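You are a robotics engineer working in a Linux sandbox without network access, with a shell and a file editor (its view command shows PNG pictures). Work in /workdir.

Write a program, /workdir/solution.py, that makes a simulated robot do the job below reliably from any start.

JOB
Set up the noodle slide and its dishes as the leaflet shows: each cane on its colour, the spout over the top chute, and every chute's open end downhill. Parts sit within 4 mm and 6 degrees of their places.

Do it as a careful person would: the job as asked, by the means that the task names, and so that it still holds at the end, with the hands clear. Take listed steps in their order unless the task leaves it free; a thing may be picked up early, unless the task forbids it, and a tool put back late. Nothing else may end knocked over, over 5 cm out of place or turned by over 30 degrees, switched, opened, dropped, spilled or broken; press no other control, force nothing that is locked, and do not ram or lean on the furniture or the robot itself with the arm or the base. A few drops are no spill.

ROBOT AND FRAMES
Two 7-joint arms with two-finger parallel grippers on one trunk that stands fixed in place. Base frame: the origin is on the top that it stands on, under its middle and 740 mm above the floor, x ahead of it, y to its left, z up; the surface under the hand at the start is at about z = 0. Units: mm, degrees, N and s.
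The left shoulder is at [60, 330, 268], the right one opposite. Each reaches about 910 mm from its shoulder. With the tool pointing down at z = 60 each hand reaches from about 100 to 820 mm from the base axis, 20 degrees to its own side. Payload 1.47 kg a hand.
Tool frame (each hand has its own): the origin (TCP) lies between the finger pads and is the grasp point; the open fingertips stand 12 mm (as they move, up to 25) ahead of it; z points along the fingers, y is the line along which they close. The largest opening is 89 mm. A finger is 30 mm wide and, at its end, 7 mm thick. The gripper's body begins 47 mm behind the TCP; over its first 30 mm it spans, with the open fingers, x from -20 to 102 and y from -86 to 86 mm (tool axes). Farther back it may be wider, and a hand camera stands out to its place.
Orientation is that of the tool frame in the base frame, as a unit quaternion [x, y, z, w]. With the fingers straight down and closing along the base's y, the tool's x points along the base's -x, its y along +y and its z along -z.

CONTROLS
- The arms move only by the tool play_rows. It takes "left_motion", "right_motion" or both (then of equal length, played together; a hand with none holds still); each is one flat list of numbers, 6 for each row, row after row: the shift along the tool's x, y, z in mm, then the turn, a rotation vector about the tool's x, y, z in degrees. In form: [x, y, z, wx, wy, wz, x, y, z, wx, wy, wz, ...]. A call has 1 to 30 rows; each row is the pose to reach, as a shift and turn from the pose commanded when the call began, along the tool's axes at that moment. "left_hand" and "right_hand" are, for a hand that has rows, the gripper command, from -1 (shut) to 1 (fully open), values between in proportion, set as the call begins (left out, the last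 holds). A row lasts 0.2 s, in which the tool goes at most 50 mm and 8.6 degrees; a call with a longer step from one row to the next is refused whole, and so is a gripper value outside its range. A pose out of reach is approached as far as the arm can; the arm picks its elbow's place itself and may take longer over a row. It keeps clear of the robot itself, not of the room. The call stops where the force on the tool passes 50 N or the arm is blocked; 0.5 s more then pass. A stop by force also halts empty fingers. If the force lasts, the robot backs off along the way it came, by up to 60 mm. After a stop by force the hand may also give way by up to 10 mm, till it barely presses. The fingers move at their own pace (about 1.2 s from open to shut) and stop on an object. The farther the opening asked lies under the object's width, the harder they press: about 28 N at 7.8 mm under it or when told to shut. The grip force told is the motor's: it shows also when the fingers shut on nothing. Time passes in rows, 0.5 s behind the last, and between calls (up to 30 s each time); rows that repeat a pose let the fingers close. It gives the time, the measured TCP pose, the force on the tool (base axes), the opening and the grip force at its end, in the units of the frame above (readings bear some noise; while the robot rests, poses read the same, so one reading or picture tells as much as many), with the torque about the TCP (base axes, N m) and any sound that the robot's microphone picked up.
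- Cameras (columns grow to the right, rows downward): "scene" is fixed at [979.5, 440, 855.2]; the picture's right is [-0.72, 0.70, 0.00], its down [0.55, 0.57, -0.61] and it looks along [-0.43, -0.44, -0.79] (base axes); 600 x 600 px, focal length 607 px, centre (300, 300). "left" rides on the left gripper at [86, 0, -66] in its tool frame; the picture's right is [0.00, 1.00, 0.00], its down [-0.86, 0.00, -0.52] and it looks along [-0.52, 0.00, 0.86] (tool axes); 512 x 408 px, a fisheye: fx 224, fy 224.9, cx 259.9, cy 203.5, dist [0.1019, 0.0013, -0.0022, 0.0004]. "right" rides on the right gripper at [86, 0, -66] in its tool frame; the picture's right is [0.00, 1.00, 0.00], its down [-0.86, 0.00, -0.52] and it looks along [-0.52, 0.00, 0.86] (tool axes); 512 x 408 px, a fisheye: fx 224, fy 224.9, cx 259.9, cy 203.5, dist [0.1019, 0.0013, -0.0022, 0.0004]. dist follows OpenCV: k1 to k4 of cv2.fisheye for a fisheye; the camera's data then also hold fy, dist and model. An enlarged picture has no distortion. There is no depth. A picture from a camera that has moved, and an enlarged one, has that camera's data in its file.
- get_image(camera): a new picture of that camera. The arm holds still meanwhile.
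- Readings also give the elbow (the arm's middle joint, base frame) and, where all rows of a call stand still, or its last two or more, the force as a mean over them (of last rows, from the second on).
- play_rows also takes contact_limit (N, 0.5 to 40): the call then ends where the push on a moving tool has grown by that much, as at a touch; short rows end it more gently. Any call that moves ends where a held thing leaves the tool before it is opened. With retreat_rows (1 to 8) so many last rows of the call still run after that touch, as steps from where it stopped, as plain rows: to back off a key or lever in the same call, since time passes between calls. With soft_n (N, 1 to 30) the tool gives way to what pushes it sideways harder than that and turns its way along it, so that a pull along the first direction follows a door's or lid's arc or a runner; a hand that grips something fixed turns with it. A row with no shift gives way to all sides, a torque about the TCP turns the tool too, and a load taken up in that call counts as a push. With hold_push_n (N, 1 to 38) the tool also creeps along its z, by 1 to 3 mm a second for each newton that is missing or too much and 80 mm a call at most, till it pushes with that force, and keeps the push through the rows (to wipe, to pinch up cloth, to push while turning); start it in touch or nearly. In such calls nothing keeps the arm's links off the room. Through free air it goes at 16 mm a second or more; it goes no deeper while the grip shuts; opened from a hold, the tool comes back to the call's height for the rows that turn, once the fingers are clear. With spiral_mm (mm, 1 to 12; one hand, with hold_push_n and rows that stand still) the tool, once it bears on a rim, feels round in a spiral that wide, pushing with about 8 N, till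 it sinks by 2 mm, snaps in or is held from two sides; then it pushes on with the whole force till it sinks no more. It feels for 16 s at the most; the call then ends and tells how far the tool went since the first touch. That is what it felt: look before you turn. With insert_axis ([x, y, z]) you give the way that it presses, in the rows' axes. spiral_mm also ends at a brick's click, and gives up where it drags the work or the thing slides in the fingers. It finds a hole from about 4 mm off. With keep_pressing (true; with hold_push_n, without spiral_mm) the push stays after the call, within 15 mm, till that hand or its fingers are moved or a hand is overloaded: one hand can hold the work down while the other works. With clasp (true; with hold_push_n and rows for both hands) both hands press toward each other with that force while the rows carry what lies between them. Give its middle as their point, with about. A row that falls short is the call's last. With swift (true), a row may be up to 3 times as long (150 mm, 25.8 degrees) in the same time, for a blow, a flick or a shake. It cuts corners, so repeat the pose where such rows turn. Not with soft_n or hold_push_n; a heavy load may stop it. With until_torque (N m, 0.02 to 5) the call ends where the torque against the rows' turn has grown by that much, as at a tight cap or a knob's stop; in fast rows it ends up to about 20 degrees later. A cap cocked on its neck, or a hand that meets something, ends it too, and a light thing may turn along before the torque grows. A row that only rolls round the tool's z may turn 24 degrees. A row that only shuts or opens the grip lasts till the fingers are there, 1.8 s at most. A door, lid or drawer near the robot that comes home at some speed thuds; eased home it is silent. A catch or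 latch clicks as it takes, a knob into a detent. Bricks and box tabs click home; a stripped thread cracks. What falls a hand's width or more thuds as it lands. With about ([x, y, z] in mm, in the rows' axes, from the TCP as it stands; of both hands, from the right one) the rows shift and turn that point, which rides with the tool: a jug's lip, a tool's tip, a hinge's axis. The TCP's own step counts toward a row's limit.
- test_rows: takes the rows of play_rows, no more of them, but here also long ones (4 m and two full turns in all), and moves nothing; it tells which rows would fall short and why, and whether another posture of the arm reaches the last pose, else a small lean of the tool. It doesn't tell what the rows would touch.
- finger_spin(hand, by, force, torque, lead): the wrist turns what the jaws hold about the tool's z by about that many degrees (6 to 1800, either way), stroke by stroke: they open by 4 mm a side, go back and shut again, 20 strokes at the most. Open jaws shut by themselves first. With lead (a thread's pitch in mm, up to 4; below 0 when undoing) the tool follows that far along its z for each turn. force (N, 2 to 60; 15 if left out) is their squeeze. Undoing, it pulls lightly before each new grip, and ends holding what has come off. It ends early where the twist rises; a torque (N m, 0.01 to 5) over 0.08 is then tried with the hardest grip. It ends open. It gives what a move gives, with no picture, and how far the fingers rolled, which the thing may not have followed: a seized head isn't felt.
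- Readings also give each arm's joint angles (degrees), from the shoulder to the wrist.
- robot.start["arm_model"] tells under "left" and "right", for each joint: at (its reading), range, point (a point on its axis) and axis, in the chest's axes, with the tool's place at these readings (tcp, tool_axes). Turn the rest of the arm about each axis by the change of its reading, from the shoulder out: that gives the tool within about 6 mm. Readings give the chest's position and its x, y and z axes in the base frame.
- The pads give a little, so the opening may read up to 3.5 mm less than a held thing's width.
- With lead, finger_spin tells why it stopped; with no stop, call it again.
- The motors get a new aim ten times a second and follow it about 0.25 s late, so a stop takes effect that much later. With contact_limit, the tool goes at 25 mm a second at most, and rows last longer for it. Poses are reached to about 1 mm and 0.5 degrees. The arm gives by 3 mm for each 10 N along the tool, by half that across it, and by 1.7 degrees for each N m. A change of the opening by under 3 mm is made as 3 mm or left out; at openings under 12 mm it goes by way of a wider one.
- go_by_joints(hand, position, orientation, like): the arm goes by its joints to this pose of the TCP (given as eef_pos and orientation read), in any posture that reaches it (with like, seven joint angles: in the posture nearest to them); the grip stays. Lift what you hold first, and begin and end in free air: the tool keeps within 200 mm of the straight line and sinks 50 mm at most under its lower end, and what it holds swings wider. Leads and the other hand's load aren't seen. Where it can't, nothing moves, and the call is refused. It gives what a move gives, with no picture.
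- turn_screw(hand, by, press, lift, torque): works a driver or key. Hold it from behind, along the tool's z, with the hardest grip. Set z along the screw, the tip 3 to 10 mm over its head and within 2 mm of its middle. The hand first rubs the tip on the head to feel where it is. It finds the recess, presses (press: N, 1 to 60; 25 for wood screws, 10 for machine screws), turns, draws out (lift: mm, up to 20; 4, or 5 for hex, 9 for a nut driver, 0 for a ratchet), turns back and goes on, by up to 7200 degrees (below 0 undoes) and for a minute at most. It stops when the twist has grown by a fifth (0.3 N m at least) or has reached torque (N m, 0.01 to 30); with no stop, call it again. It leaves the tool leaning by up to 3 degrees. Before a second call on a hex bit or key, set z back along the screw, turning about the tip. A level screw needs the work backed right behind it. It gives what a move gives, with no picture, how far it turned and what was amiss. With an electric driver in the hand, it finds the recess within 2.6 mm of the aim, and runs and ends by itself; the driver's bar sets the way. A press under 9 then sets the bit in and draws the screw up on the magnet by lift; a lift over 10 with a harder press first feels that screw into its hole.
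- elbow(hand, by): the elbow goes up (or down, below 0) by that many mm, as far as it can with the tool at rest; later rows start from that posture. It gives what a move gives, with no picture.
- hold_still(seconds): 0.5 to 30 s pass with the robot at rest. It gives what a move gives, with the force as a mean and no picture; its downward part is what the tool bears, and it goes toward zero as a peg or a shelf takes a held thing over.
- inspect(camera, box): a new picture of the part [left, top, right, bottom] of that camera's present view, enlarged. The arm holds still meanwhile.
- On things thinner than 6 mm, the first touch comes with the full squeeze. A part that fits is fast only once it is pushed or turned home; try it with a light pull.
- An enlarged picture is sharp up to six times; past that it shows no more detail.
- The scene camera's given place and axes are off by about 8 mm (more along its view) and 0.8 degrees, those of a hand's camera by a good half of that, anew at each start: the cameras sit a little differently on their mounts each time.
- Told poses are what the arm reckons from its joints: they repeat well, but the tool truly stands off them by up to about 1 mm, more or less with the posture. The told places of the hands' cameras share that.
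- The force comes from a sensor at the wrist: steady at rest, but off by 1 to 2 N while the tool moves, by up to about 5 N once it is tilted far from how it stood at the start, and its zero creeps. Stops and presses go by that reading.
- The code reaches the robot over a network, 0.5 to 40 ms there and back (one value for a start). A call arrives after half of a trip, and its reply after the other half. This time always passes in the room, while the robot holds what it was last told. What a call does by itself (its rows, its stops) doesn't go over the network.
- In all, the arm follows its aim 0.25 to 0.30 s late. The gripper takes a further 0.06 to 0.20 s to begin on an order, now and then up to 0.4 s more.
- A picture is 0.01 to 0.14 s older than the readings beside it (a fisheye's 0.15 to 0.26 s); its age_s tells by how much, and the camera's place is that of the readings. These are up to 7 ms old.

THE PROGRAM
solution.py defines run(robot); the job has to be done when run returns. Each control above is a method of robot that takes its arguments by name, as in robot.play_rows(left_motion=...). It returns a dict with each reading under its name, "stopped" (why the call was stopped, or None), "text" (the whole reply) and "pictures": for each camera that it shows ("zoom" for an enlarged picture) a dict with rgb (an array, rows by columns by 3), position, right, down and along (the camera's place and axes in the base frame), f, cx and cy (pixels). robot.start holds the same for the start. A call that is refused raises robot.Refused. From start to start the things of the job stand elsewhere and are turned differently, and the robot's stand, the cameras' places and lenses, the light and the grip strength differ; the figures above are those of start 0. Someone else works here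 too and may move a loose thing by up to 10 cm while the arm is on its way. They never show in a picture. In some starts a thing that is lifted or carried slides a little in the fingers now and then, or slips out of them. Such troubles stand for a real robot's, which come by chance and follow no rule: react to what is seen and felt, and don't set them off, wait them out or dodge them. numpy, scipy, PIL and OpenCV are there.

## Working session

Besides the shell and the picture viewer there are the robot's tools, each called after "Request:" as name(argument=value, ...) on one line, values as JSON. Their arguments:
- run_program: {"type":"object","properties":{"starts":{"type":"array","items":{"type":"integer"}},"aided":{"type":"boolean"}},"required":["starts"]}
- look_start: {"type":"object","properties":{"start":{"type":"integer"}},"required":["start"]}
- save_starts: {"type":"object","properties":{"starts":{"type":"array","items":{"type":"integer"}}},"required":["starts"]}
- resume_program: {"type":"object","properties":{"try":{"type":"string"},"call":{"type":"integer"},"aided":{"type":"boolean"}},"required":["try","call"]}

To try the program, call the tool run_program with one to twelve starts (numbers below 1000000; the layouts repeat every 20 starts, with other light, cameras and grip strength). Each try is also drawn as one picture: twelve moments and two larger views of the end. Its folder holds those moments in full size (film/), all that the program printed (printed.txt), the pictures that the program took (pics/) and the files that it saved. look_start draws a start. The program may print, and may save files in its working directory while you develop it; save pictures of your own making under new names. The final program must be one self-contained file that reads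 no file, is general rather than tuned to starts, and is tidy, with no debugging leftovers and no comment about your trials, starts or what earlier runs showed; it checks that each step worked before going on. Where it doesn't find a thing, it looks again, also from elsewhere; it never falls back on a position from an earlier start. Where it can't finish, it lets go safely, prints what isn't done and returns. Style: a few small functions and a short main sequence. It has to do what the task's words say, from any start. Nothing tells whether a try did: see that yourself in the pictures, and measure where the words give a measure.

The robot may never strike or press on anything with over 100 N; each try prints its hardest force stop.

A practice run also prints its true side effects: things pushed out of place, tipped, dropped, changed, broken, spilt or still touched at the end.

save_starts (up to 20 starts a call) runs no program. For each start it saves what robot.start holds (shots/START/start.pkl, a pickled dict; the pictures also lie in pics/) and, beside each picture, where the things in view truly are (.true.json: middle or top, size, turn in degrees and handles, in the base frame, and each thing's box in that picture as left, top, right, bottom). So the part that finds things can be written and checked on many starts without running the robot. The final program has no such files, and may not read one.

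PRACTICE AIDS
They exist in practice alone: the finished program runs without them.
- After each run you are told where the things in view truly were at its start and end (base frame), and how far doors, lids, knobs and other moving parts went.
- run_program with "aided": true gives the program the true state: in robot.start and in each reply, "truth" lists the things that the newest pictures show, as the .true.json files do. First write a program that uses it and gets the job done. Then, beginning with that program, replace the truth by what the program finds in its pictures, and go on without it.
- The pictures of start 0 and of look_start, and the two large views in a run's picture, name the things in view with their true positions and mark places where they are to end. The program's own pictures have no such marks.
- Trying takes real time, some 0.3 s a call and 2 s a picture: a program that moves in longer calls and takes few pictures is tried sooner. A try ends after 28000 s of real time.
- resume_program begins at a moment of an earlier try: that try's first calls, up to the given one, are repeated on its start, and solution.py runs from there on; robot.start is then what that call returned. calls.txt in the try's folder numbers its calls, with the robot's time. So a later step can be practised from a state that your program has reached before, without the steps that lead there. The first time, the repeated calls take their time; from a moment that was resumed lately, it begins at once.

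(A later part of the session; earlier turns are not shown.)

```bash
cd /workdir && ls && ls src dev && wc -l src/* && cat src/a_shapes.py src/b_parts.py
```

```text
__pycache__
build
dev
lg
pics
py
runs
shots
solution.py
src
start0
tmp
dev:
debug.py
e1.py
e2.py
e3.py
e4.py
e5.py
ed.py
meas.py
off.py
show.py
snap.py
xlib.py

src:
a_shapes.py
b_parts.py
c_vision.py
d_robot.py
e_plan.py
f_table.py
g_steps.py
  253 src/a_shapes.py
  136 src/b_parts.py
  304 src/c_vision.py
  144 src/d_robot.py
  127 src/e_plan.py
  184 src/f_table.py
  169 src/g_steps.py
 1317 total
"""Sets up the noodle slide and its dishes, in the order of the leaflet.

Every thing has a small solid model. The models are matched to the pictures to
find the things and to calibrate the cameras, and they keep the hands clear.
Poses are 4 x 4 matrices in the base frame; units are mm, degrees and N.
"""
import itertools
from collections import Counter, namedtuple
from functools import cached_property, lru_cache

import cv2
import numpy as np
from numpy.linalg import inv, norm
from scipy.optimize import least_squares
from scipy.spatial.transform import Rotation


# ---------------------------------------------------------------- geometry

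def unit(v):
    return np.asarray(v, float) / (norm(v, axis=-1, keepdims=True) + 1e-12)


def pose(shift=(0, 0, 0), turn=(0, 0, 0)):
    """The pose with this position and rotation vector."""
    matrix = np.eye(4)
    matrix[:3, :3] = cv2.Rodrigues(np.radians(np.asarray(turn, float)))[0]
    matrix[:3, 3] = shift
    return matrix


def spin(angle):
    return pose(turn=(0, 0, angle))


def pitch(angle):
    return pose(turn=(0, angle, 0))


def along_z(distance):
    return pose((0, 0, distance))


def as_row(matrix):
    """Position and rotation vector of a pose."""
    return np.r_[matrix[:3, 3], Rotation.from_matrix(matrix[:3, :3]).as_rotvec(degrees=True)]


def apply(matrix, points):
    return np.asarray(points) @ matrix[:3, :3].T + matrix[:3, 3]


def angle_between(a, b):
    return np.degrees(np.arccos(np.clip(unit(a) @ unit(b), -1, 1)))


def gap(a, b):
    """How far apart two poses are."""
    return norm(a[:3, 3] - b[:3, 3])


def is_near(a, b, distance, angle):
    return gap(a, b) < distance and norm(as_row(inv(a) @ b)[3:]) < angle


def ball(centre, radius):
    return centre + radius * unit(grid(*[range(-2, 3)] * 3))


def spaced(low, high, step):
    """The middles of equal pieces, at most step long, of an interval."""
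    count = max(1, int(np.ceil((high - low) / step)))
    return low + (np.arange(count) + 0.5) * (high - low) / count


def grid(*axes):
    return np.stack(np.meshgrid(*axes, indexing="ij"), -1).reshape(-1, len(axes))


def radials(radius, step):
    """Level unit vectors to points about step apart round a circle."""
    angles = spaced(0, 2 * np.pi, min(step / radius, 0.8))
    return np.c_[np.cos(angles), np.sin(angles), 0 * angles]


# ---------------------------------------------------------------- solid models

UP = np.array([0.0, 0.0, 1.0])


class Solid:
    """A box, or what a box holds of a tube about its z axis.

    colours: of the outside, and of the ends and the bore.
    lines: the outlines that show in a picture: (t)op, (b)ottom, (s)ides.
    """

    def __init__(self, colours, low, high, lines="", outer=0, bore=0, at=np.eye(4)):
        self.skin, self.cut = colours.split()[0], colours.split()[-1]
        self.low, self.high = np.array(low, float), np.array(high, float)
        self.lines, self.outer, self.bore = lines, outer, bore
        self.at, self.into = at, inv(at)

    def moved(self, change):
        return Solid(f"{self.skin} {self.cut}", self.low, self.high, self.lines, self.outer, self.bore, change @ self.at)

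    def _place(self, points, extra):
        """Rows of each point that lies in the box, in the shape's frame, and its extra."""
        keep = ((points > self.low - 1e-6) & (points < self.high + 1e-6)).all(1)
        extra = np.broadcast_to(extra, (len(points), np.shape(extra)[-1]))
        return np.c_[apply(self.at, points), extra][keep]

    def edges(self, step):
        """Rows of point and direction along the ends' outlines."""
        turned = self.at[:3, :3].T
        for end, z in (("b", self.low[2]), ("t", self.high[2])):
            if end not in self.lines:
                continue
            for radius in filter(None, (self.outer, self.bore)):
                out = radials(radius, step)
                yield self._place(radius * out + z * UP, np.cross(UP, out) @ turned)
            for x, y, _ in () if self.outer else (self.low, self.high):
                yield self._place(grid(spaced(self.low[0], self.high[0], step), y, z), turned[0])
                yield self._place(grid(x, spaced(self.low[1], self.high[1], step), z), turned[1])

    def flanks(self, eye, step):
        """Rows of point and direction along a tube's sides, as seen from eye."""
        x, y, _ = apply(self.into, eye)
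        if "s" in self.lines and np.hypot(x, y) > self.outer:
            heights = spaced(self.low[2], self.high[2], step)
            for side in (-1, 1):
                a = np.arctan2(y, x) + side * np.arccos(self.outer / np.hypot(x, y))
                line = grid(self.outer * np.cos(a), self.outer * np.sin(a), heights)
                yield self._place(line, self.at[:3, 2])

    def surface(self, step):
        """Rows of point and colour number all over the solid."""
        skin, cut = [list(COLOURS).index(self.skin)], [list(COLOURS).index(self.cut)]
        spans = [np.linspace(a, b, int((b - a) / step) + 2) for a, b in zip(self.low, self.high)]
        if not self.outer:
            points = grid(*spans)
            yield self._place(points[((points == self.low) | (points == self.high)).any(1)], cut)
            return
        rings = [(self.outer, z, skin) for z in spans[2]]
        rings += [(self.bore, z, cut) for z in spans[2] if self.bore]
        rings += [(r, z, cut) for r in spaced(self.bore, self.outer, step) for z in spans[2][[0, -1]]]
        for radius, z, colour in rings:
            yield self._place(radius * radials(radius, step) + z * UP, colour)

    def distance(self, points):
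        """How far points lie outside the solid; below 0 inside it."""
        local = apply(self.into, points).T
        beyond = np.maximum(self.low[:, None] - local, local - self.high[:, None])
        if self.outer:
            radius = np.hypot(local[0], local[1])
            wall = np.maximum(radius - self.outer, self.bore - radius if self.bore else -np.inf)
            beyond = np.array([np.maximum(wall, beyond[:2].max(0)), beyond[2]])
        return norm(np.maximum(beyond, 0), axis=0) + np.minimum(beyond.max(0), 0)

    def hides(self, points, eye, graze=0.3):
        """Which of the sight lines from points to eye pass through the solid."""
        start = apply(self.into, points).T
        way = apply(self.into, eye)[:, None] - start + 1e-9
        a, b = (self.low[:, None] + graze - start) / way, (self.high[:, None] - graze - start) / way
        enter, leave = np.minimum(a, b).max(0).clip(0), np.maximum(a, b).min(0).clip(None, 1)
        if not self.outer:
            return enter < leave
        speed = way[0] ** 2 + way[1] ** 2
        middle = -(start[0] * way[0] + start[1] * way[1]) / speed
        miss = start[0] ** 2 + start[1] ** 2 - middle ** 2 * speed
        outer, inner = (np.sqrt(np.maximum(r ** 2 - miss, 0) / speed)
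                        for r in (self.outer - graze, self.bore + graze))
        enter, leave = np.maximum(enter, middle - outer), np.minimum(leave, middle + outer)
        return (enter < leave) & ((enter < middle - inner) | (leave > middle + inner))


def tube(colours, radius, bottom, top, lines="", bore=0, at=np.eye(4)):
    return Solid(colours, (-radius, -radius, bottom), (radius, radius, top), lines, radius, bore, at)


def shuffled(rows):
    """The rows in an order in which any first few are a fair sample."""
    return np.random.default_rng(0).permutation(np.vstack(list(rows)))


class Shape:
    """Solids that make up a thing; step is the spacing of the points taken on them."""

    def __init__(self, solids, step=2.5):
        self.solids, self.step = solids, step
        corners = np.vstack([apply(s.at, grid(*zip(s.low, s.high))) for s in solids])
        self.middle, self.half_size = (corners.max(0) + corners.min(0)) / 2, np.ptp(corners, axis=0) / 2
        self.radius = norm(corners - self.middle, axis=1).max()

    @cached_property
    def surface(self):
        return shuffled(rows for s in self.solids for rows in s.surface(1.5 * self.step))

    @cached_property
    def edges(self):
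        return [rows for s in self.solids for rows in s.edges(self.step)]

    def moved(self, change):
        return Shape([solid.moved(change) for solid in self.solids], self.step)

    def outline(self, eye):
        return shuffled(self.edges + [rows for s in self.solids for rows in s.flanks(eye, self.step)])

    def facing(self, eye, count):
        """Of count surface rows, the third that faces eye most squarely."""
        rows = self.surface[:count]
        rise = self.distance(rows[:, :3] + unit(eye - rows[:, :3]))
        return rows[np.argsort(-rise)[:count // 3]]

    def distance(self, points):
        return np.min([s.distance(points) for s in self.solids], 0)


class Thing:
    def __init__(self, kind, at, shape=None):
        self.kind, self.pose, self.shape = kind, at, shape or SHAPES[kind]

    @property
    def middle(self):
        return apply(self.pose, self.shape.middle)

    @property
    def points(self):
        return apply(self.pose, self.shape.surface[:, :3])

    @property
    def bottom(self):
        return self.points[:, 2].min()

    @property
    def lean(self):
        return angle_between(self.pose[:3, 2], UP)

    def clashes(self, others):
        points = apply(self.pose, self.shape.surface[:100, :3])
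        return any((other.shape.distance(apply(inv(other.pose), points)) < 0.5).mean() > 0.12 for other in others
                   if norm(other.middle - self.middle) < other.shape.radius + self.shape.radius)

    def hides(self, points, eye):
        hidden = np.zeros(len(points), bool)
        towards = self.middle - eye
        near = towards @ towards - (unit(points - eye) @ towards) ** 2 < self.shape.radius ** 2
        if near.any():
            into = inv(self.pose)
            points, eye = apply(into, points[near]), apply(into, eye)
            hidden[near] = np.any([s.hides(points, eye) for s in self.shape.solids], 0)
        return hidden


# ---------------------------------------------------------------- the kit

# Middle and spread of log(red / green) and log(blue / green), against the base's cream rings.
COLOURS = {
    "green": (-0.25, -0.55, 0.16, 0.3),
    "blue": (-0.3, 0.5, 0.25, 0.22),
    "red": (0.8, -0.1, 0.35, 0.25),
    "yellow": (0.16, -0.85, 0.14, 0.42),
    "white": (-0.05, 0.22, 0.1, 0.12),
    "cream": (0.0, -0.06, 0.09, 0.15),
    "wicker": (0.12, -0.2, 0.09, 0.14),
    "brown": (0.3, 0.03, 0.13, 0.1),
    "any": (0, 0, 9, 9),
}
CANE_LENGTH = {"yellow": 50, "blue": 95, "red": 140, "white": 185}
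BOARD_TOP, PIN_LENGTH = 16, 12
# Places on the base. Each pair of pegs is listed in the way the water runs.
PEGS = {"white": [(-107, 80)], "red": [(-29, 80), (51, 80)],
        "blue": [(103, 55), (103, -25)], "yellow": [(79, -77), (-1, -77)]}
RINGS = {"basin": [(-76, -61)], "cup": [(-27, 20), (43, 0)], "pot": [(-97, 27)]}
RING_BORE = {"basin": 36.5, "cup": 23.5, "pot": 19.5}
TROUGH = pose((0, 0, 47.7), (0, 4, 0))


def base_shape():
    solids = [Solid("brown", (-135, -115, 0), (135, 115, BOARD_TOP))]
    for colour, places in PEGS.items():
        for x, y in places:
            at = pose((x, y, BOARD_TOP))
            solids += [tube(colour, 16.9, -1, 0.1, "t", at=at), tube("cream", 6, 0, 17, "s", at=at),
                       tube("cream", 4.2, 17, 20, at=at)]
    for kind, bore in RING_BORE.items():
        solids += [tube("cream", bore + 4.1, 0, 6, "t", bore, pose((x, y, BOARD_TOP))) for x, y in RINGS[kind]]
    return Shape(solids, 3.5)


def cane_shape(colour):
    length = CANE_LENGTH[colour]
    low, high = length / 2 - 7, length / 2 + 7
    return Shape([tube("green cream", 11.9, 0, 1, "b", 6.3), tube("green", 12, 1, low, "s", 6.3),
                  tube(colour, 12, low, high, "tbs"), tube("green", 12, high, length - 1, "s", 6.3),
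                  tube("green cream", 11.9, length - 1, length, "t", 6.3)], 2)


def beaker(colour, radius, height, lines="ts"):
    return [tube(colour, radius, 0, 3, "bs"), tube(colour, radius - 3, 1, 3, "t"),
            tube(colour, radius, 3, height, lines, radius - 3)]


def pin(at=np.eye(4)):
    return [tube("cream", 4.2, 0, 2.5, "b", at=at), tube("cream", 6, 2.5, PIN_LENGTH, "ts", at=at)]


def chute_shape():
    """A half pipe that falls towards its open end, at +x, on two legs with pins."""
    lengthwise = TROUGH @ pitch(90)
    solids = [Solid("green cream", (0, -20, -90), (20, 20, 90), "ts", 20, 16, lengthwise),
              Solid("green cream", (0, -20, -90), (20, 20, -86), "b", 20, 0, lengthwise),
              Solid("cream", (-90, -20, 0), (90, -16, 4), "t", at=TROUGH),
              Solid("cream", (-90, 16, 0), (90, 20, 4), "t", at=TROUGH),
              Solid("cream", (-90, -20, 0), (-86, 20, 4), "t", at=TROUGH)]
    for x, top in ((-40, 32), (40, 26.5)):
        solids += [tube("cream", 10, PIN_LENGTH, top, "bs", at=pose((x, 0, 0))), *pin(pose((x, 0, 0)))]
    return Shape(solids)


def either_way_up(middle):
    return [np.eye(4), along_z(2 * middle) @ pitch(180)]


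SHAPES = {
    "base": base_shape(),
    "leaflet": Shape([Solid("any", (-300, -210, -2), (0, 210, 0), "t", at=pitch(60)),
                      Solid("any", (-187, -210, 0), (0, 210, 1), "t")], 5),
    "basin": Shape([*beaker("blue", 36, 6, ""), tube("blue", 42, 6, 11, "", 39), tube("blue", 45, 11, 14, "", 43),
                    tube("blue", 47.8, 14, 34, "tbs", 45)]),
    "basket": Shape([*beaker("wicker", 28, 6, ""), tube("wicker", 34, 6, 12, "", 31), tube("wicker", 37, 12, 17, "", 35),
                     tube("wicker", 39.8, 17, 44, "tbs", 37)]),
    "cup": Shape(beaker("white", 23, 46), 2),
    "pot": Shape(beaker("red", 19, 32), 2),
    "lid": Shape([tube("cream", 15, 0, 7, "bs"), tube("cream", 20, 7, 12, "tbs"),
                  tube("cream", 7, 12, 27, "tbs")], 1.5),
    "chute": chute_shape(),
    "spout": Shape([*pin(), tube("green", 21, 12, 16, "bs"), tube("green", 21, 16, 58, "ts", 18),
                    tube("cream", 4.2, 20, 52, "ts", at=pose((0, 0, 33), (0, 96, 0)))], 2),
    **{colour + " cane": cane_shape(colour) for colour in CANE_LENGTH},
}
# The parts whose turn about their own axis matters.
KEYED = ("chute", "spout")
# The changes of pose after which a part looks much the same.
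LOOK_ALIKES = {"chute": [TROUGH @ spin(angle) @ inv(TROUGH) for angle in (0, 180)],
               "spout": [end @ spin(angle) for end in either_way_up(35) for angle in range(0, 360, 10)],
               "cup": either_way_up(23), "pot": either_way_up(16)}
# Where jaws can take a part: its width there, how far off its axis, and between which heights.
HOLDS = {"basin": [(6, 45.3, 15, 34)], "basket": [(80, 0, 17, 44)], "cup": [(46, 0, 0, 46)], "pot": [(38, 0, 0, 32)],
         "lid": [(14, 0, 12, 27)], "chute": [(40, 0, 36, 52)], "spout": [(42, 0, 12, 58)],
         **{colour + " cane": [(24, 0, 0, length)] for colour, length in CANE_LENGTH.items()}}
CAMERA_SHAPE = Shape([Solid("any", (0, -8, -132), (80, 8, -88)), Solid("any", (73, -16, -106), (112, 16, -60))], 5)


def finger_reach(opening):
    """How far the fingertips stand ahead of the tool's origin."""
    return 25 - 13 * ((opening - 10) / 78.5) ** 2


@lru_cache(None)
def hand_shape(opening):
    """The gripper and wrist in the tool's frame."""
    pad, tip = opening / 2, finger_reach(opening)
    solids = [Solid("any", (-22, -53, -80), (24, 53, -46)), Solid("any", (-37, -55, -170), (37, 55, -80)),
              Solid("any", (-55, -16, -130), (0, 16, -80)), tube("any", 46, -295, -170)]
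    for at in (spin(0), spin(180)):
        solids += [Solid("any", (-15.5, pad, tip - 46), (15.5, pad + 7, tip), at=at),
                   Solid("any", (-10, pad + 7, tip - 46), (10, pad + 15, tip - 9), at=at),
                   Solid("any", (-14, pad - 2, -80), (14, pad + 30, tip - 43), at=at),
                   Solid("any", (-14, pad, -90), (14, 53 + 0.85 * pad, tip - 55), at=at)]
    return Shape(solids, 5)



def leaflet_steps():
    """Each step's part, its pose on the base, and how deep it sinks into its seat."""
    for kind, ring, height, depth in (("basin", "basin", 0, 6), ("basket", "basin", 3, 25), ("cup", "cup", 0, 6),
                                      ("pot", "pot", 0, 6), ("lid", "pot", 25, 7)):
        yield from (Step(kind, pose((x, y, BOARD_TOP + height)), depth) for x, y in RINGS[ring])
    for colour, length in CANE_LENGTH.items():
        pegs = np.array(PEGS[colour])
        yield from (Step(colour + " cane", pose((x, y, BOARD_TOP)), 20) for x, y in pegs)
        x, y = pegs[-1] - pegs[0]
        seat = pose((*pegs.mean(0), BOARD_TOP + length - PIN_LENGTH)) @ spin(np.degrees(np.arctan2(y, x)))
        yield Step("spout" if colour == "white" else "chute", seat, PIN_LENGTH)


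Step = namedtuple("Step", "kind seat depth")
STEPS = list(leaflet_steps())
```

```bash
cd /workdir && cat src/c_vision.py src/d_robot.py
```

```text
# ---------------------------------------------------------------- pictures

DIRECTIONS = 12


class Offset:
    """A small correction to a camera's told pose."""

    def __init__(self):
        self.pose = np.eye(4)


def told_pose(picture):
    matrix = pose(picture["position"])
    matrix[:3, :3] = np.c_[picture["right"], picture["down"], picture["along"]]
    return matrix


class Camera:
    """A camera's lens, its seat on what carries it, and its tint for cream."""

    def __init__(self, picture, carrier):
        self.picture, self.seat = picture, inv(carrier) @ told_pose(picture)
        self.mount, self.cream = Offset(), np.float32([0.14, -0.34])

    def box(self, carrier, points):
        """The part of the camera's whole picture that holds these points."""
        seen = unit(apply(inv(carrier @ self.seat @ self.mount.pose), points))
        angle = np.arccos(seen[:, 2:]).clip(0, 1.2)
        fisheye = self.picture.get("dist")
        out = angle + fisheye[0] * angle ** 3 if fisheye is not None else np.tan(angle)
        pixels = unit(seen[:, :2]) * out * self.picture["f"] + (self.picture["cx"], self.picture["cy"])
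        corners = np.clip([pixels.min(0), pixels.max(0)], 0, self.picture["rgb"].shape[1::-1])
        return [int(value) for value in corners.flat]


class View:
    """An enlarged picture, with the robot's own parts as they stood when it was taken."""

    def __init__(self, picture, camera, robot_parts):
        self.told, self.camera, self.robot_parts = told_pose(picture), camera, robot_parts
        self.mount, self.offset = camera.mount, Offset()
        self.focal = picture["f"]
        self.lens = np.array([[self.focal, 0, picture["cx"] - 0.5], [0, self.focal, picture["cy"] - 0.5], [0, 0, 1]])
        self.image = cv2.GaussianBlur(picture["rgb"].astype(np.float32), (0, 0), 0.8)
        self.size = np.array(self.image.shape[1::-1])
        self._edge_maps = {}

    @property
    def pose(self):
        return self.told @ self.mount.pose @ self.offset.pose

    @property
    def eye(self):
        return self.pose[:3, 3]

    def scale(self, points):
        """Pixels to the mm at these points."""
        return self.focal / apply(inv(self.pose), points)[..., 2].clip(20)

    def project(self, points):
        seen = apply(inv(self.pose), points) @ self.lens.T
        return seen[..., :2] / seen[..., 2:].clip(1)

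    def across(self, points, directions):
        """Unit normals, in the picture, of lines through points."""
        return unit((self.project(points + 0.1 * directions) - self.project(points))[:, ::-1] * (-1, 1))

    def frames(self, points):
        pixels = self.project(points)
        return ((pixels > 3) & (pixels < self.size - 4)).all(-1)

    def hidden(self, points, things):
        return np.any([thing.hides(points, self.eye) for thing in things], 0)

    def sample(self, pixels):
        return cv2.remap(self.image, pixels.astype(np.float32), None, cv2.INTER_CUBIC,
                         borderMode=cv2.BORDER_REPLICATE)

    @cached_property
    def colour_maps(self):
        """For each colour and pixel, from 0 to 255, how well they agree."""
        tint = tints(self.image) - self.camera.cream
        misfits = [(((tint - c[:2]) / c[2:]) ** 2).sum(-1) for c in np.float32(list(COLOURS.values()))]
        return np.uint8(255 / (1 + (np.array(misfits) / 2.5) ** 2))

    def edge_maps(self, slack):
        """For each direction and pixel, from 0 to 255, how clear an edge lies within slack pixels."""
        if not self._edge_maps:
            level = np.log(self.image + 20)
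            dx, dy = (cv2.Sobel(level, -1, *order, scale=1 / 8) for order in ((1, 0), (0, 1)))
            angles = np.arange(DIRECTIONS, dtype=np.float32) * np.pi / DIRECTIONS
            slopes = np.array([norm(dx * np.cos(a) + dy * np.sin(a), axis=-1) for a in angles])
            clear = (slopes - 1.5 * np.roll(slopes, DIRECTIONS // 2, 0)).clip(0) ** 2
            self._edge_maps[0] = np.uint8(255 * clear / (clear + 0.035 ** 2))
        if slack not in self._edge_maps:
            disc = cv2.getStructuringElement(cv2.MORPH_ELLIPSE, (2 * slack + 1,) * 2)
            self._edge_maps[slack] = np.array([cv2.dilate(m, disc) for m in self._edge_maps[0]])
        return self._edge_maps[slack]


def tints(image):
    level = np.log(np.float32(image) + 6)
    return level[..., [0, 2]] - level[..., 1:2]


def seen_rows(thing, view, rows, others):
    """Those of a thing's model rows that the view shows, and their share of the ones facing it."""
    rows = rows[~thing.hides(apply(thing.pose, rows[:, :3]), view.eye)]
    if others is None:
        return rows, 1.0
    points = apply(thing.pose, rows[:, :3])
    shown = view.frames(points)
    shown[shown] = ~view.hidden(points[shown], [t for t in others if t is not thing] + view.robot_parts)
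    return rows[shown], shown.sum() / max(len(shown), 1)


class Pattern:
    """The edges and colours that a thing would show in one view, to be tried at nearby poses."""

    def __init__(self, thing, view, others, count):
        eye = apply(inv(thing.pose), view.eye)
        self.view, self.scale = view, view.scale(thing.middle)
        self.lines, self.share = seen_rows(thing, view, thing.shape.outline(eye)[:count], others)
        self.patches, _ = seen_rows(thing, view, thing.shape.facing(eye, count), others)
        normals = view.across(apply(thing.pose, self.lines[:, :3]), self.lines[:, 3:] @ thing.pose[:3, :3].T)
        self.directions = np.rint(np.arctan2(normals[:, 1], normals[:, 0]) * DIRECTIONS / np.pi) % DIRECTIONS

    def _look_up(self, maps, layers, points, poses):
        """For each pose, the maps' mean over the points that are in the picture, and their share."""
        cameras = np.float32(self.view.lens @ inv(self.view.pose)[:3] @ poses).reshape(-1, 4)
        seen = (cameras @ np.float32(np.c_[points, np.ones(len(points))].T)).reshape(len(poses), 3, -1)
        x, y = np.int32(seen[:, :2] / seen[:, 2:].clip(1) + 0.5).transpose(1, 0, 2)
        width, height = self.view.image.shape[1::-1]
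        inside = (x > 0) & (x < width) & (y > 0) & (y < height)
        values = maps.take((np.int32(layers) * height + y) * width + x, mode="clip") * inside
        count = inside.sum(1)
        return values.sum(1) / (255 * count.clip(1)), count / max(len(points), 1)

    def edges(self, poses, slack):
        maps = self.view.edge_maps(min(int(slack * self.scale + 0.5), 20))
        return self._look_up(maps, self.directions, self.lines[:, :3], poses)

    def scores(self, poses, slack):
        """How well the view bears out each pose (0 to 1) with edges up to slack mm off, and how much it shows."""
        edges, framed = self.edges(poses, slack)
        colours, _ = self._look_up(self.view.colour_maps, self.patches[:, 3], self.patches[:, :3], poses)
        return edges * (0.25 + 0.75 * colours), self.share * framed


def scores(patterns, poses, slack):
    """The views' mean score for each pose, less for a pose that they hardly show."""
    merits, shares = np.array([pattern.scores(poses, slack) for pattern in patterns]).swapaxes(0, 1)
    shown = shares.sum(0)
    return (merits * shares).sum(0) / np.maximum(shown, min(2, shown.max()) + 1e-6)


def match(thing, views, others):
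    """How well the views bear out a thing's pose, and how many whole views of it they amount to."""
    patterns = [Pattern(thing, view, others, 400) for view in views]
    return scores(patterns, thing.pose[None], 0.8)[0], sum(pattern.share for pattern in patterns)


def edge_errors(thing, view, others, reach):
    """Outline points, how far (mm) the picture's nearest edge lies from each, and in which direction."""
    rows = thing.shape.outline(apply(inv(thing.pose), view.eye))
    rows, _ = seen_rows(thing, view, rows[view.frames(apply(thing.pose, rows[:, :3]))][:700], others)
    if len(rows) < 8:
        return None
    points = apply(thing.pose, rows[:, :3])
    pixels, normals = view.project(points), view.across(points, rows[:, 3:] @ thing.pose[:3, :3].T)
    rates = np.stack([((view.project(points + 0.1 * axis) - pixels) * normals).sum(1) for axis in np.eye(3)], 1) * 10
    scale = norm(rates, axis=1)
    span = np.ceil(reach * np.median(scale)) + 2
    steps = np.arange(-span, span + 0.1, 0.5)
    probes = pixels[:, None] + steps[:, None] * normals[:, None]
    profile = sum(view.sample(probes + k * normals[:, None, ::-1] * (-1, 1)) for k in (-1.2, 0, 1.2)) / 3
    slope = norm(profile[:, 2:] - profile[:, :-2], axis=2) / (profile.mean((1, 2))[:, None] + 20)
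    before, here, after, steps = slope[:, :-2], slope[:, 1:-1], slope[:, 2:], steps[2:-2]
    merit = ((here > before) & (here >= after) & (here > 0.02)) * here / (here + 0.06)
    best = np.arange(len(points)), (merit * np.exp(-1.5 * (steps / span) ** 2)).argmax(1)
    bend = np.maximum(2 * here[best] - before[best] - after[best], 1e-6)
    found = steps[best[1]] + (0.25 * (after[best] - before[best]) / bend).clip(-0.5, 0.5)
    return points, rates / scale[:, None], found / scale, merit[best] / (0.15 ** 2 + (0.3 / scale) ** 2)


def fit(things, views, free, others, reaches=(2, 1.5, 1, 0.8)):
    """Moves things and camera offsets till the outlines lie on the pictures' edges.

    free gives, for each that may move, how far it may be off along and about its own axes.
    """
    slots = {item: slice(6 * i, 6 * i + 6) for i, item in enumerate(free)}
    stiffness = np.concatenate(list(free.values())).clip(1e-3) ** -2.0
    moved = np.zeros(len(stiffness))
    for reach in reaches:
        normal, pull = np.diag(stiffness), -stiffness * moved
        for thing, view in itertools.product(things, views):
            measured = edge_errors(thing, view, others, reach)
            if measured is None:
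                continue
            points, ways, errors, weights = measured
            weights = weights * min(1, 40 / len(points)) / (1 + (2.5 * errors / reach) ** 2)
            slopes = np.zeros((len(points), len(moved)))
            for item, frame, sign in ((thing, thing.pose, 1), (view.mount, view.pose, -1), (view.offset, view.pose, -1)):
                if item in slots:
                    levers = np.radians(np.cross(points - frame[:3, 3], ways))
                    slopes[:, slots[item]] = sign * np.c_[ways @ frame[:3, :3], levers @ frame[:3, :3]]
            normal += slopes.T @ (weights[:, None] * slopes)
            pull += slopes.T @ (weights * errors)
        step = np.linalg.solve(normal, pull)
        moved += step
        for item, slot in slots.items():
            item.pose = item.pose @ pose(step[slot][:3], step[slot][3:])


def home_in(thing, views, others, spread, slacks=(3, 2, 1)):
    """Moves a thing to the best of many poses tried within spread (along and about its own axes)."""
    random, centre = np.random.default_rng(0), along_z(thing.shape.middle[2])
    spread = np.array(spread, float)
    for slack in slacks:
        patterns = [Pattern(thing, view, others, 200) for view in views]
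        for _ in range(2):
            trials = random.normal(size=(250, 6)) * spread * random.random((250, 1))
            moves = np.tile(np.eye(4), (250, 1, 1))
            moves[:, :3, :3] = Rotation.from_rotvec(trials[:, 3:], degrees=True).as_matrix()
            moves[:, :3, 3] = trials[:, :3]
            poses = thing.pose @ centre @ moves @ inv(centre)
            merit = scores(patterns, poses, slack) + scores(patterns, poses, slack / 3)
            thing.pose = poses[merit.argmax()]
            spread *= 0.75
    return merit.max() / 2


def resting(kind, attitude, place):
    """A thing in this attitude with its middle over place, and its lowest point at place's height."""
    thing = Thing(kind, attitude)
    thing.pose = pose(place - np.r_[thing.middle[:2], thing.bottom]) @ attitude
    return thing


def guesses(kind, attitudes, views, spots, known=()):
    """The likeliest poses, with their scores, of a thing that rests on one of these spots."""
    tiles = np.unique((spots[:, :2] - spots[:, :2].min(0)) // 150, axis=0, return_inverse=True)[1].ravel()
    for tile in range(tiles.max() + 1):
        centre = spots[tiles == tile].mean(0)
        shifts = spots[tiles == tile] - centre
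        probes = spots[tiles == tile] + min(SHAPES[kind].middle[2], 40) * UP
        shown = {view: view.frames(probes) & ~view.hidden(probes, [*known, *view.robot_parts]) for view in views}
        near = [view for view in views if shown[view].any()]
        promise = 0
        for tried, attitude in enumerate(shuffled([attitudes])):
            if not near or (tried > 7 and promise < 0.3):
                break
            thing = resting(kind, attitude, centre)
            poses = np.tile(thing.pose, (len(shifts), 1, 1))
            poses[:, :3, 3] += shifts
            patterns = [Pattern(thing, view, None, 90) for view in near]
            for pattern in patterns:
                pattern.share = 0.2 + 0.8 * shown[pattern.view]
            merit = scores(patterns, poses, 3.5)
            promise = max(promise, merit.max())
            for _ in range(3):
                best = merit.argmax()
                yield merit[best], Thing(kind, poses[best].copy())
                merit[norm(shifts - shifts[best], axis=1) < 18] = 0


def distinct(ranked, count, known=()):
    """The best few of (score, thing) pairs, without near repeats and those that clash with known things."""
    kept = []
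    for _, thing in sorted(ranked, key=lambda pair: -pair[0]):
        new = all(norm(thing.middle - k.middle) > 14 or norm(thing.pose[:3, :3] - k.pose[:3, :3]) > 0.6 for k in kept)
        if new and not thing.clashes(known):
            kept.append(thing)
        if len(kept) == count:
            break
    return kept


def evidence(thing, views, others):
    """How much more of the pictures' edges a pose explains than it misses."""
    patterns = [Pattern(thing, view, others, 400) for view in views]
    return sum(len(p.lines) * (p.edges(thing.pose[None], slack)[0][0] - 0.4) for p in patterns for slack in (1, 2))


def pin_down(thing, views, others, slack=4):
    """Makes a pose that is up to slack mm off exact, and tells how well the views bear it out.

    The thing keeps its lean unless another one is clearly better.
    """
    views = [view for view in views if view.frames(thing.middle)] or views
    others = [other for other in others if other is not thing]
    steady, leaning = Thing(thing.kind, thing.pose), Thing(thing.kind, thing.pose)
    for trial, lean in ((steady, 0.3), (leaning, min(400 / thing.shape.radius, 10))):
        home_in(trial, views, others, (slack, slack, slack, lean, lean, 3))
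        fit([trial], views, {trial: (3, 3, 3, lean, lean, 3)}, others)
        if thing.kind in LOOK_ALIKES:
            alikes = [Thing(thing.kind, trial.pose @ change) for change in LOOK_ALIKES[thing.kind]]
            trial.pose = max(alikes, key=lambda alike: (alike.bottom > -4, evidence(alike, views, others))).pose
            fit([trial], views, {trial: (3, 3, 3, lean, lean, 8)}, others, (3, 2, 1.5, 1, 0.8))
    clearly = evidence(leaning, views, others) > 1.15 * evidence(steady, views, others)
    thing.pose = (leaning if clearly or 2 < steady.lean < 178 else steady).pose
    return match(thing, views, others)[0]


# ---------------------------------------------------------------- the robot

OPEN = 88.8
HEADROOM = 300
REST_POSTURE = [-32, -28, 0, 122, 0, 86, -130]


class Setback(Exception):
    """Something went wrong that another try may mend."""


class Arm:
    def __init__(self, rig, name):
        self.rig, self.name, self.side = rig, name, 1 if name == "left" else -1
        self.shoulder = np.add(rig.state["chest position"], rig.state["arm_model"][name]["point"][0])
        self.park = self.tool(np.array([330, 520 * self.side, 360]), -UP, 50)
        self.aim, self.load, self.load_width = self.pose, None, 0

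    @property
    def pose(self):
        turn = Rotation.from_quat(self.rig.state[self.name + "_orientation"]).as_rotvec(degrees=True)
        return pose(self.rig.state[self.name + "_eef_pos"], turn)

    @property
    def opening(self):
        return self.rig.state[self.name + "_gripper_width"]

    def tool(self, position, direction, roll):
        """The pose that points in direction, with the camera rolled that far from the shoulder's side."""
        z = unit(direction)
        y = unit(np.cross(z, self.shoulder - position))
        matrix = pose(position)
        matrix[:3, :3] = np.c_[np.cross(y, z), y, z]
        return matrix @ spin(-self.side * roll)

    def roll(self, tools):
        x, y, _, _ = (inv(tools) @ np.r_[self.shoulder, 1]).T
        return np.degrees(np.arctan2(self.side * y, x)) % 360

    def strain(self, tools):
        """0 for a pose within easy reach, more near the arm's limits, and infinite beyond them."""
        x, y, z, _ = (inv(tools) @ np.r_[self.shoulder, 1]).T
        stretch = np.hypot(np.hypot(x, y) - 76, z + 247)
        wrist = (tools @ (0, 0, -200, 1)).T
        excess = np.clip([(stretch - 590) / 42, (300 - stretch) / 60, (abs(self.roll(tools) - 168) - 120) / 30,
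                          (200 - np.hypot(x, y)) / 80, (300 - np.hypot(*wrist[:2])) / 70, (200 - wrist[0]) / 60], 0, None)
        return np.where(excess.max(0) > 1, np.inf, (excess ** 2).sum(0)).T

    def raised(self, tool, height):
        """The pose lifted to that height, or as near to it as the arm reaches."""
        lifted = (along_z(lift) @ tool for lift in np.arange(height - tool[2, 3], 0, -10))
        return next((higher for higher in lifted if self.strain(higher) < np.inf), tool)

    def viewpoint(self, target, lean, roll):
        """A pose over everything from which the camera sees target, with about this lean and roll."""
        options = grid(*[np.linspace(-1, 1, 11)] * 2, 1, range(50, 300, 45))
        behind_lens = pitch(25) @ pose(-self.rig.cameras[self.name].seat[:3, 3])
        tools = np.array([self.tool(target + option[:3] * max(420 - target[2], 220), -option[:3], option[3])
                          for option in options]) @ behind_lens
        misses = norm((options - (*lean, 1, roll)) / (0.2, 0.2, 1, 60), axis=1) ** 2
        return tools[(2 * self.strain(tools) + misses + 50 * (tools[:, 2, 2] > -0.6)).argmin()]

    def way(self, start, end, step=42):
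        """Poses at most step apart on a straight way that keeps the wrist within its range."""
        first, last = (np.r_[p[:3, 3], p[:3, 2], self.roll(p)] for p in (start, end))
        for count in itertools.count(int(gap(start, end) / step) + 1):
            poses = [self.tool(v[:3], v[3:6], v[6]) for v in np.linspace(first, last, count + 1)]
            if max(norm((b - a)[:3, :3]) for a, b in zip(poses, poses[1:])) < 0.18:
                return poses[1:]

    def follow(self, poses, **options):
        """Goes through the poses, and tells whether it reached the last.

        Rows count from the arm's aim, about which the measured pose scatters a little.
        """
        for first in range(0, len(poses), 30):
            part = poses[first:first + 30]
            drift = as_row(inv(self.aim) @ self.pose)
            drift *= 0.4 if norm(drift) < 1.5 else 1
            into = inv(self.aim @ pose(drift[:3], drift[3:]))
            rows = np.ravel([as_row(into @ target) for target in part]).tolist()
            reply = self.rig.call("play_rows", **{self.name + "_motion": rows}, **options)
            self.aim = part[-1]
            if self.load and self.opening < self.load_width / 2:
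                self.load = None
                raise Setback("it slipped out of the fingers")
            if reply["stopped"] or not is_near(self.pose, part[-1], 7, 2.5):
                return False
        return True

    def slide(self, end, step=15, **options):
        return self.follow(self.way(self.pose, end, step) + [end], **options)

    def travel(self, corners):
        poses = []
        for start, end in zip([self.pose, *corners], corners):
            poses += self.way(start, end) + [end] if norm(end - start) > 0.01 else []
        if not self.follow(poses):
            raise Setback(f"the {self.name} arm did not get through")

    def grip(self, opening):
        if abs(opening - self.opening) > 1:
            self.rig.call("play_rows", **{self.name + "_motion": [0] * 6,
                                          self.name + "_hand": 2 * min(opening, OPEN) / OPEN - 1})

    def unwind(self):
        """Brings the parked arm back to its rest posture, from which long series of moves lead it away."""
        if abs(np.subtract(self.rig.state[self.name + "_joint angles"], REST_POSTURE)).max() > 40:
            self.rig.call("go_by_joints", hand=self.name, position=self.park[:3, 3].tolist(), like=REST_POSTURE,
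                          orientation=Rotation.from_matrix(self.park[:3, :3]).as_quat().tolist())


class Rig:
    """The robot with its newest readings."""

    def __init__(self, robot):
        self.robot, self.state = robot, dict(robot.start)
        self.arms = {name: Arm(self, name) for name in ("left", "right")}
        self.cameras = {name: Camera(robot.start["pictures"][name], self.carrier(name)) for name in (*self.arms, "scene")}

    def call(self, control, **arguments):
        try:
            reply = getattr(self.robot, control)(**arguments)
        except self.robot.Refused as refusal:
            raise Setback(f"the robot refused: {refusal}") from refusal
        self.state.update(reply)
        return reply

    def carrier(self, camera_name):
        return self.arms[camera_name].pose if camera_name in self.arms else np.eye(4)

    def look(self, points, *camera_names):
        """Enlarged views of these points, from those of the cameras that have them in sight."""
        views = []
        for name in camera_names:
            left, top, right, bottom = box = self.cameras[name].box(self.carrier(name), points)
            if min(right - left, bottom - top) > 20:
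                picture = self.call("inspect", camera=name, box=box)["pictures"]["zoom"]
                parts = [Thing("hand", arm.pose, hand_shape(round(arm.opening))) for arm in self.arms.values()]
                parts += [Thing("camera", arm.pose, CAMERA_SHAPE) for arm in self.arms.values() if arm.name != name]
                views.append(View(picture, self.cameras[name], parts))
        return views
```

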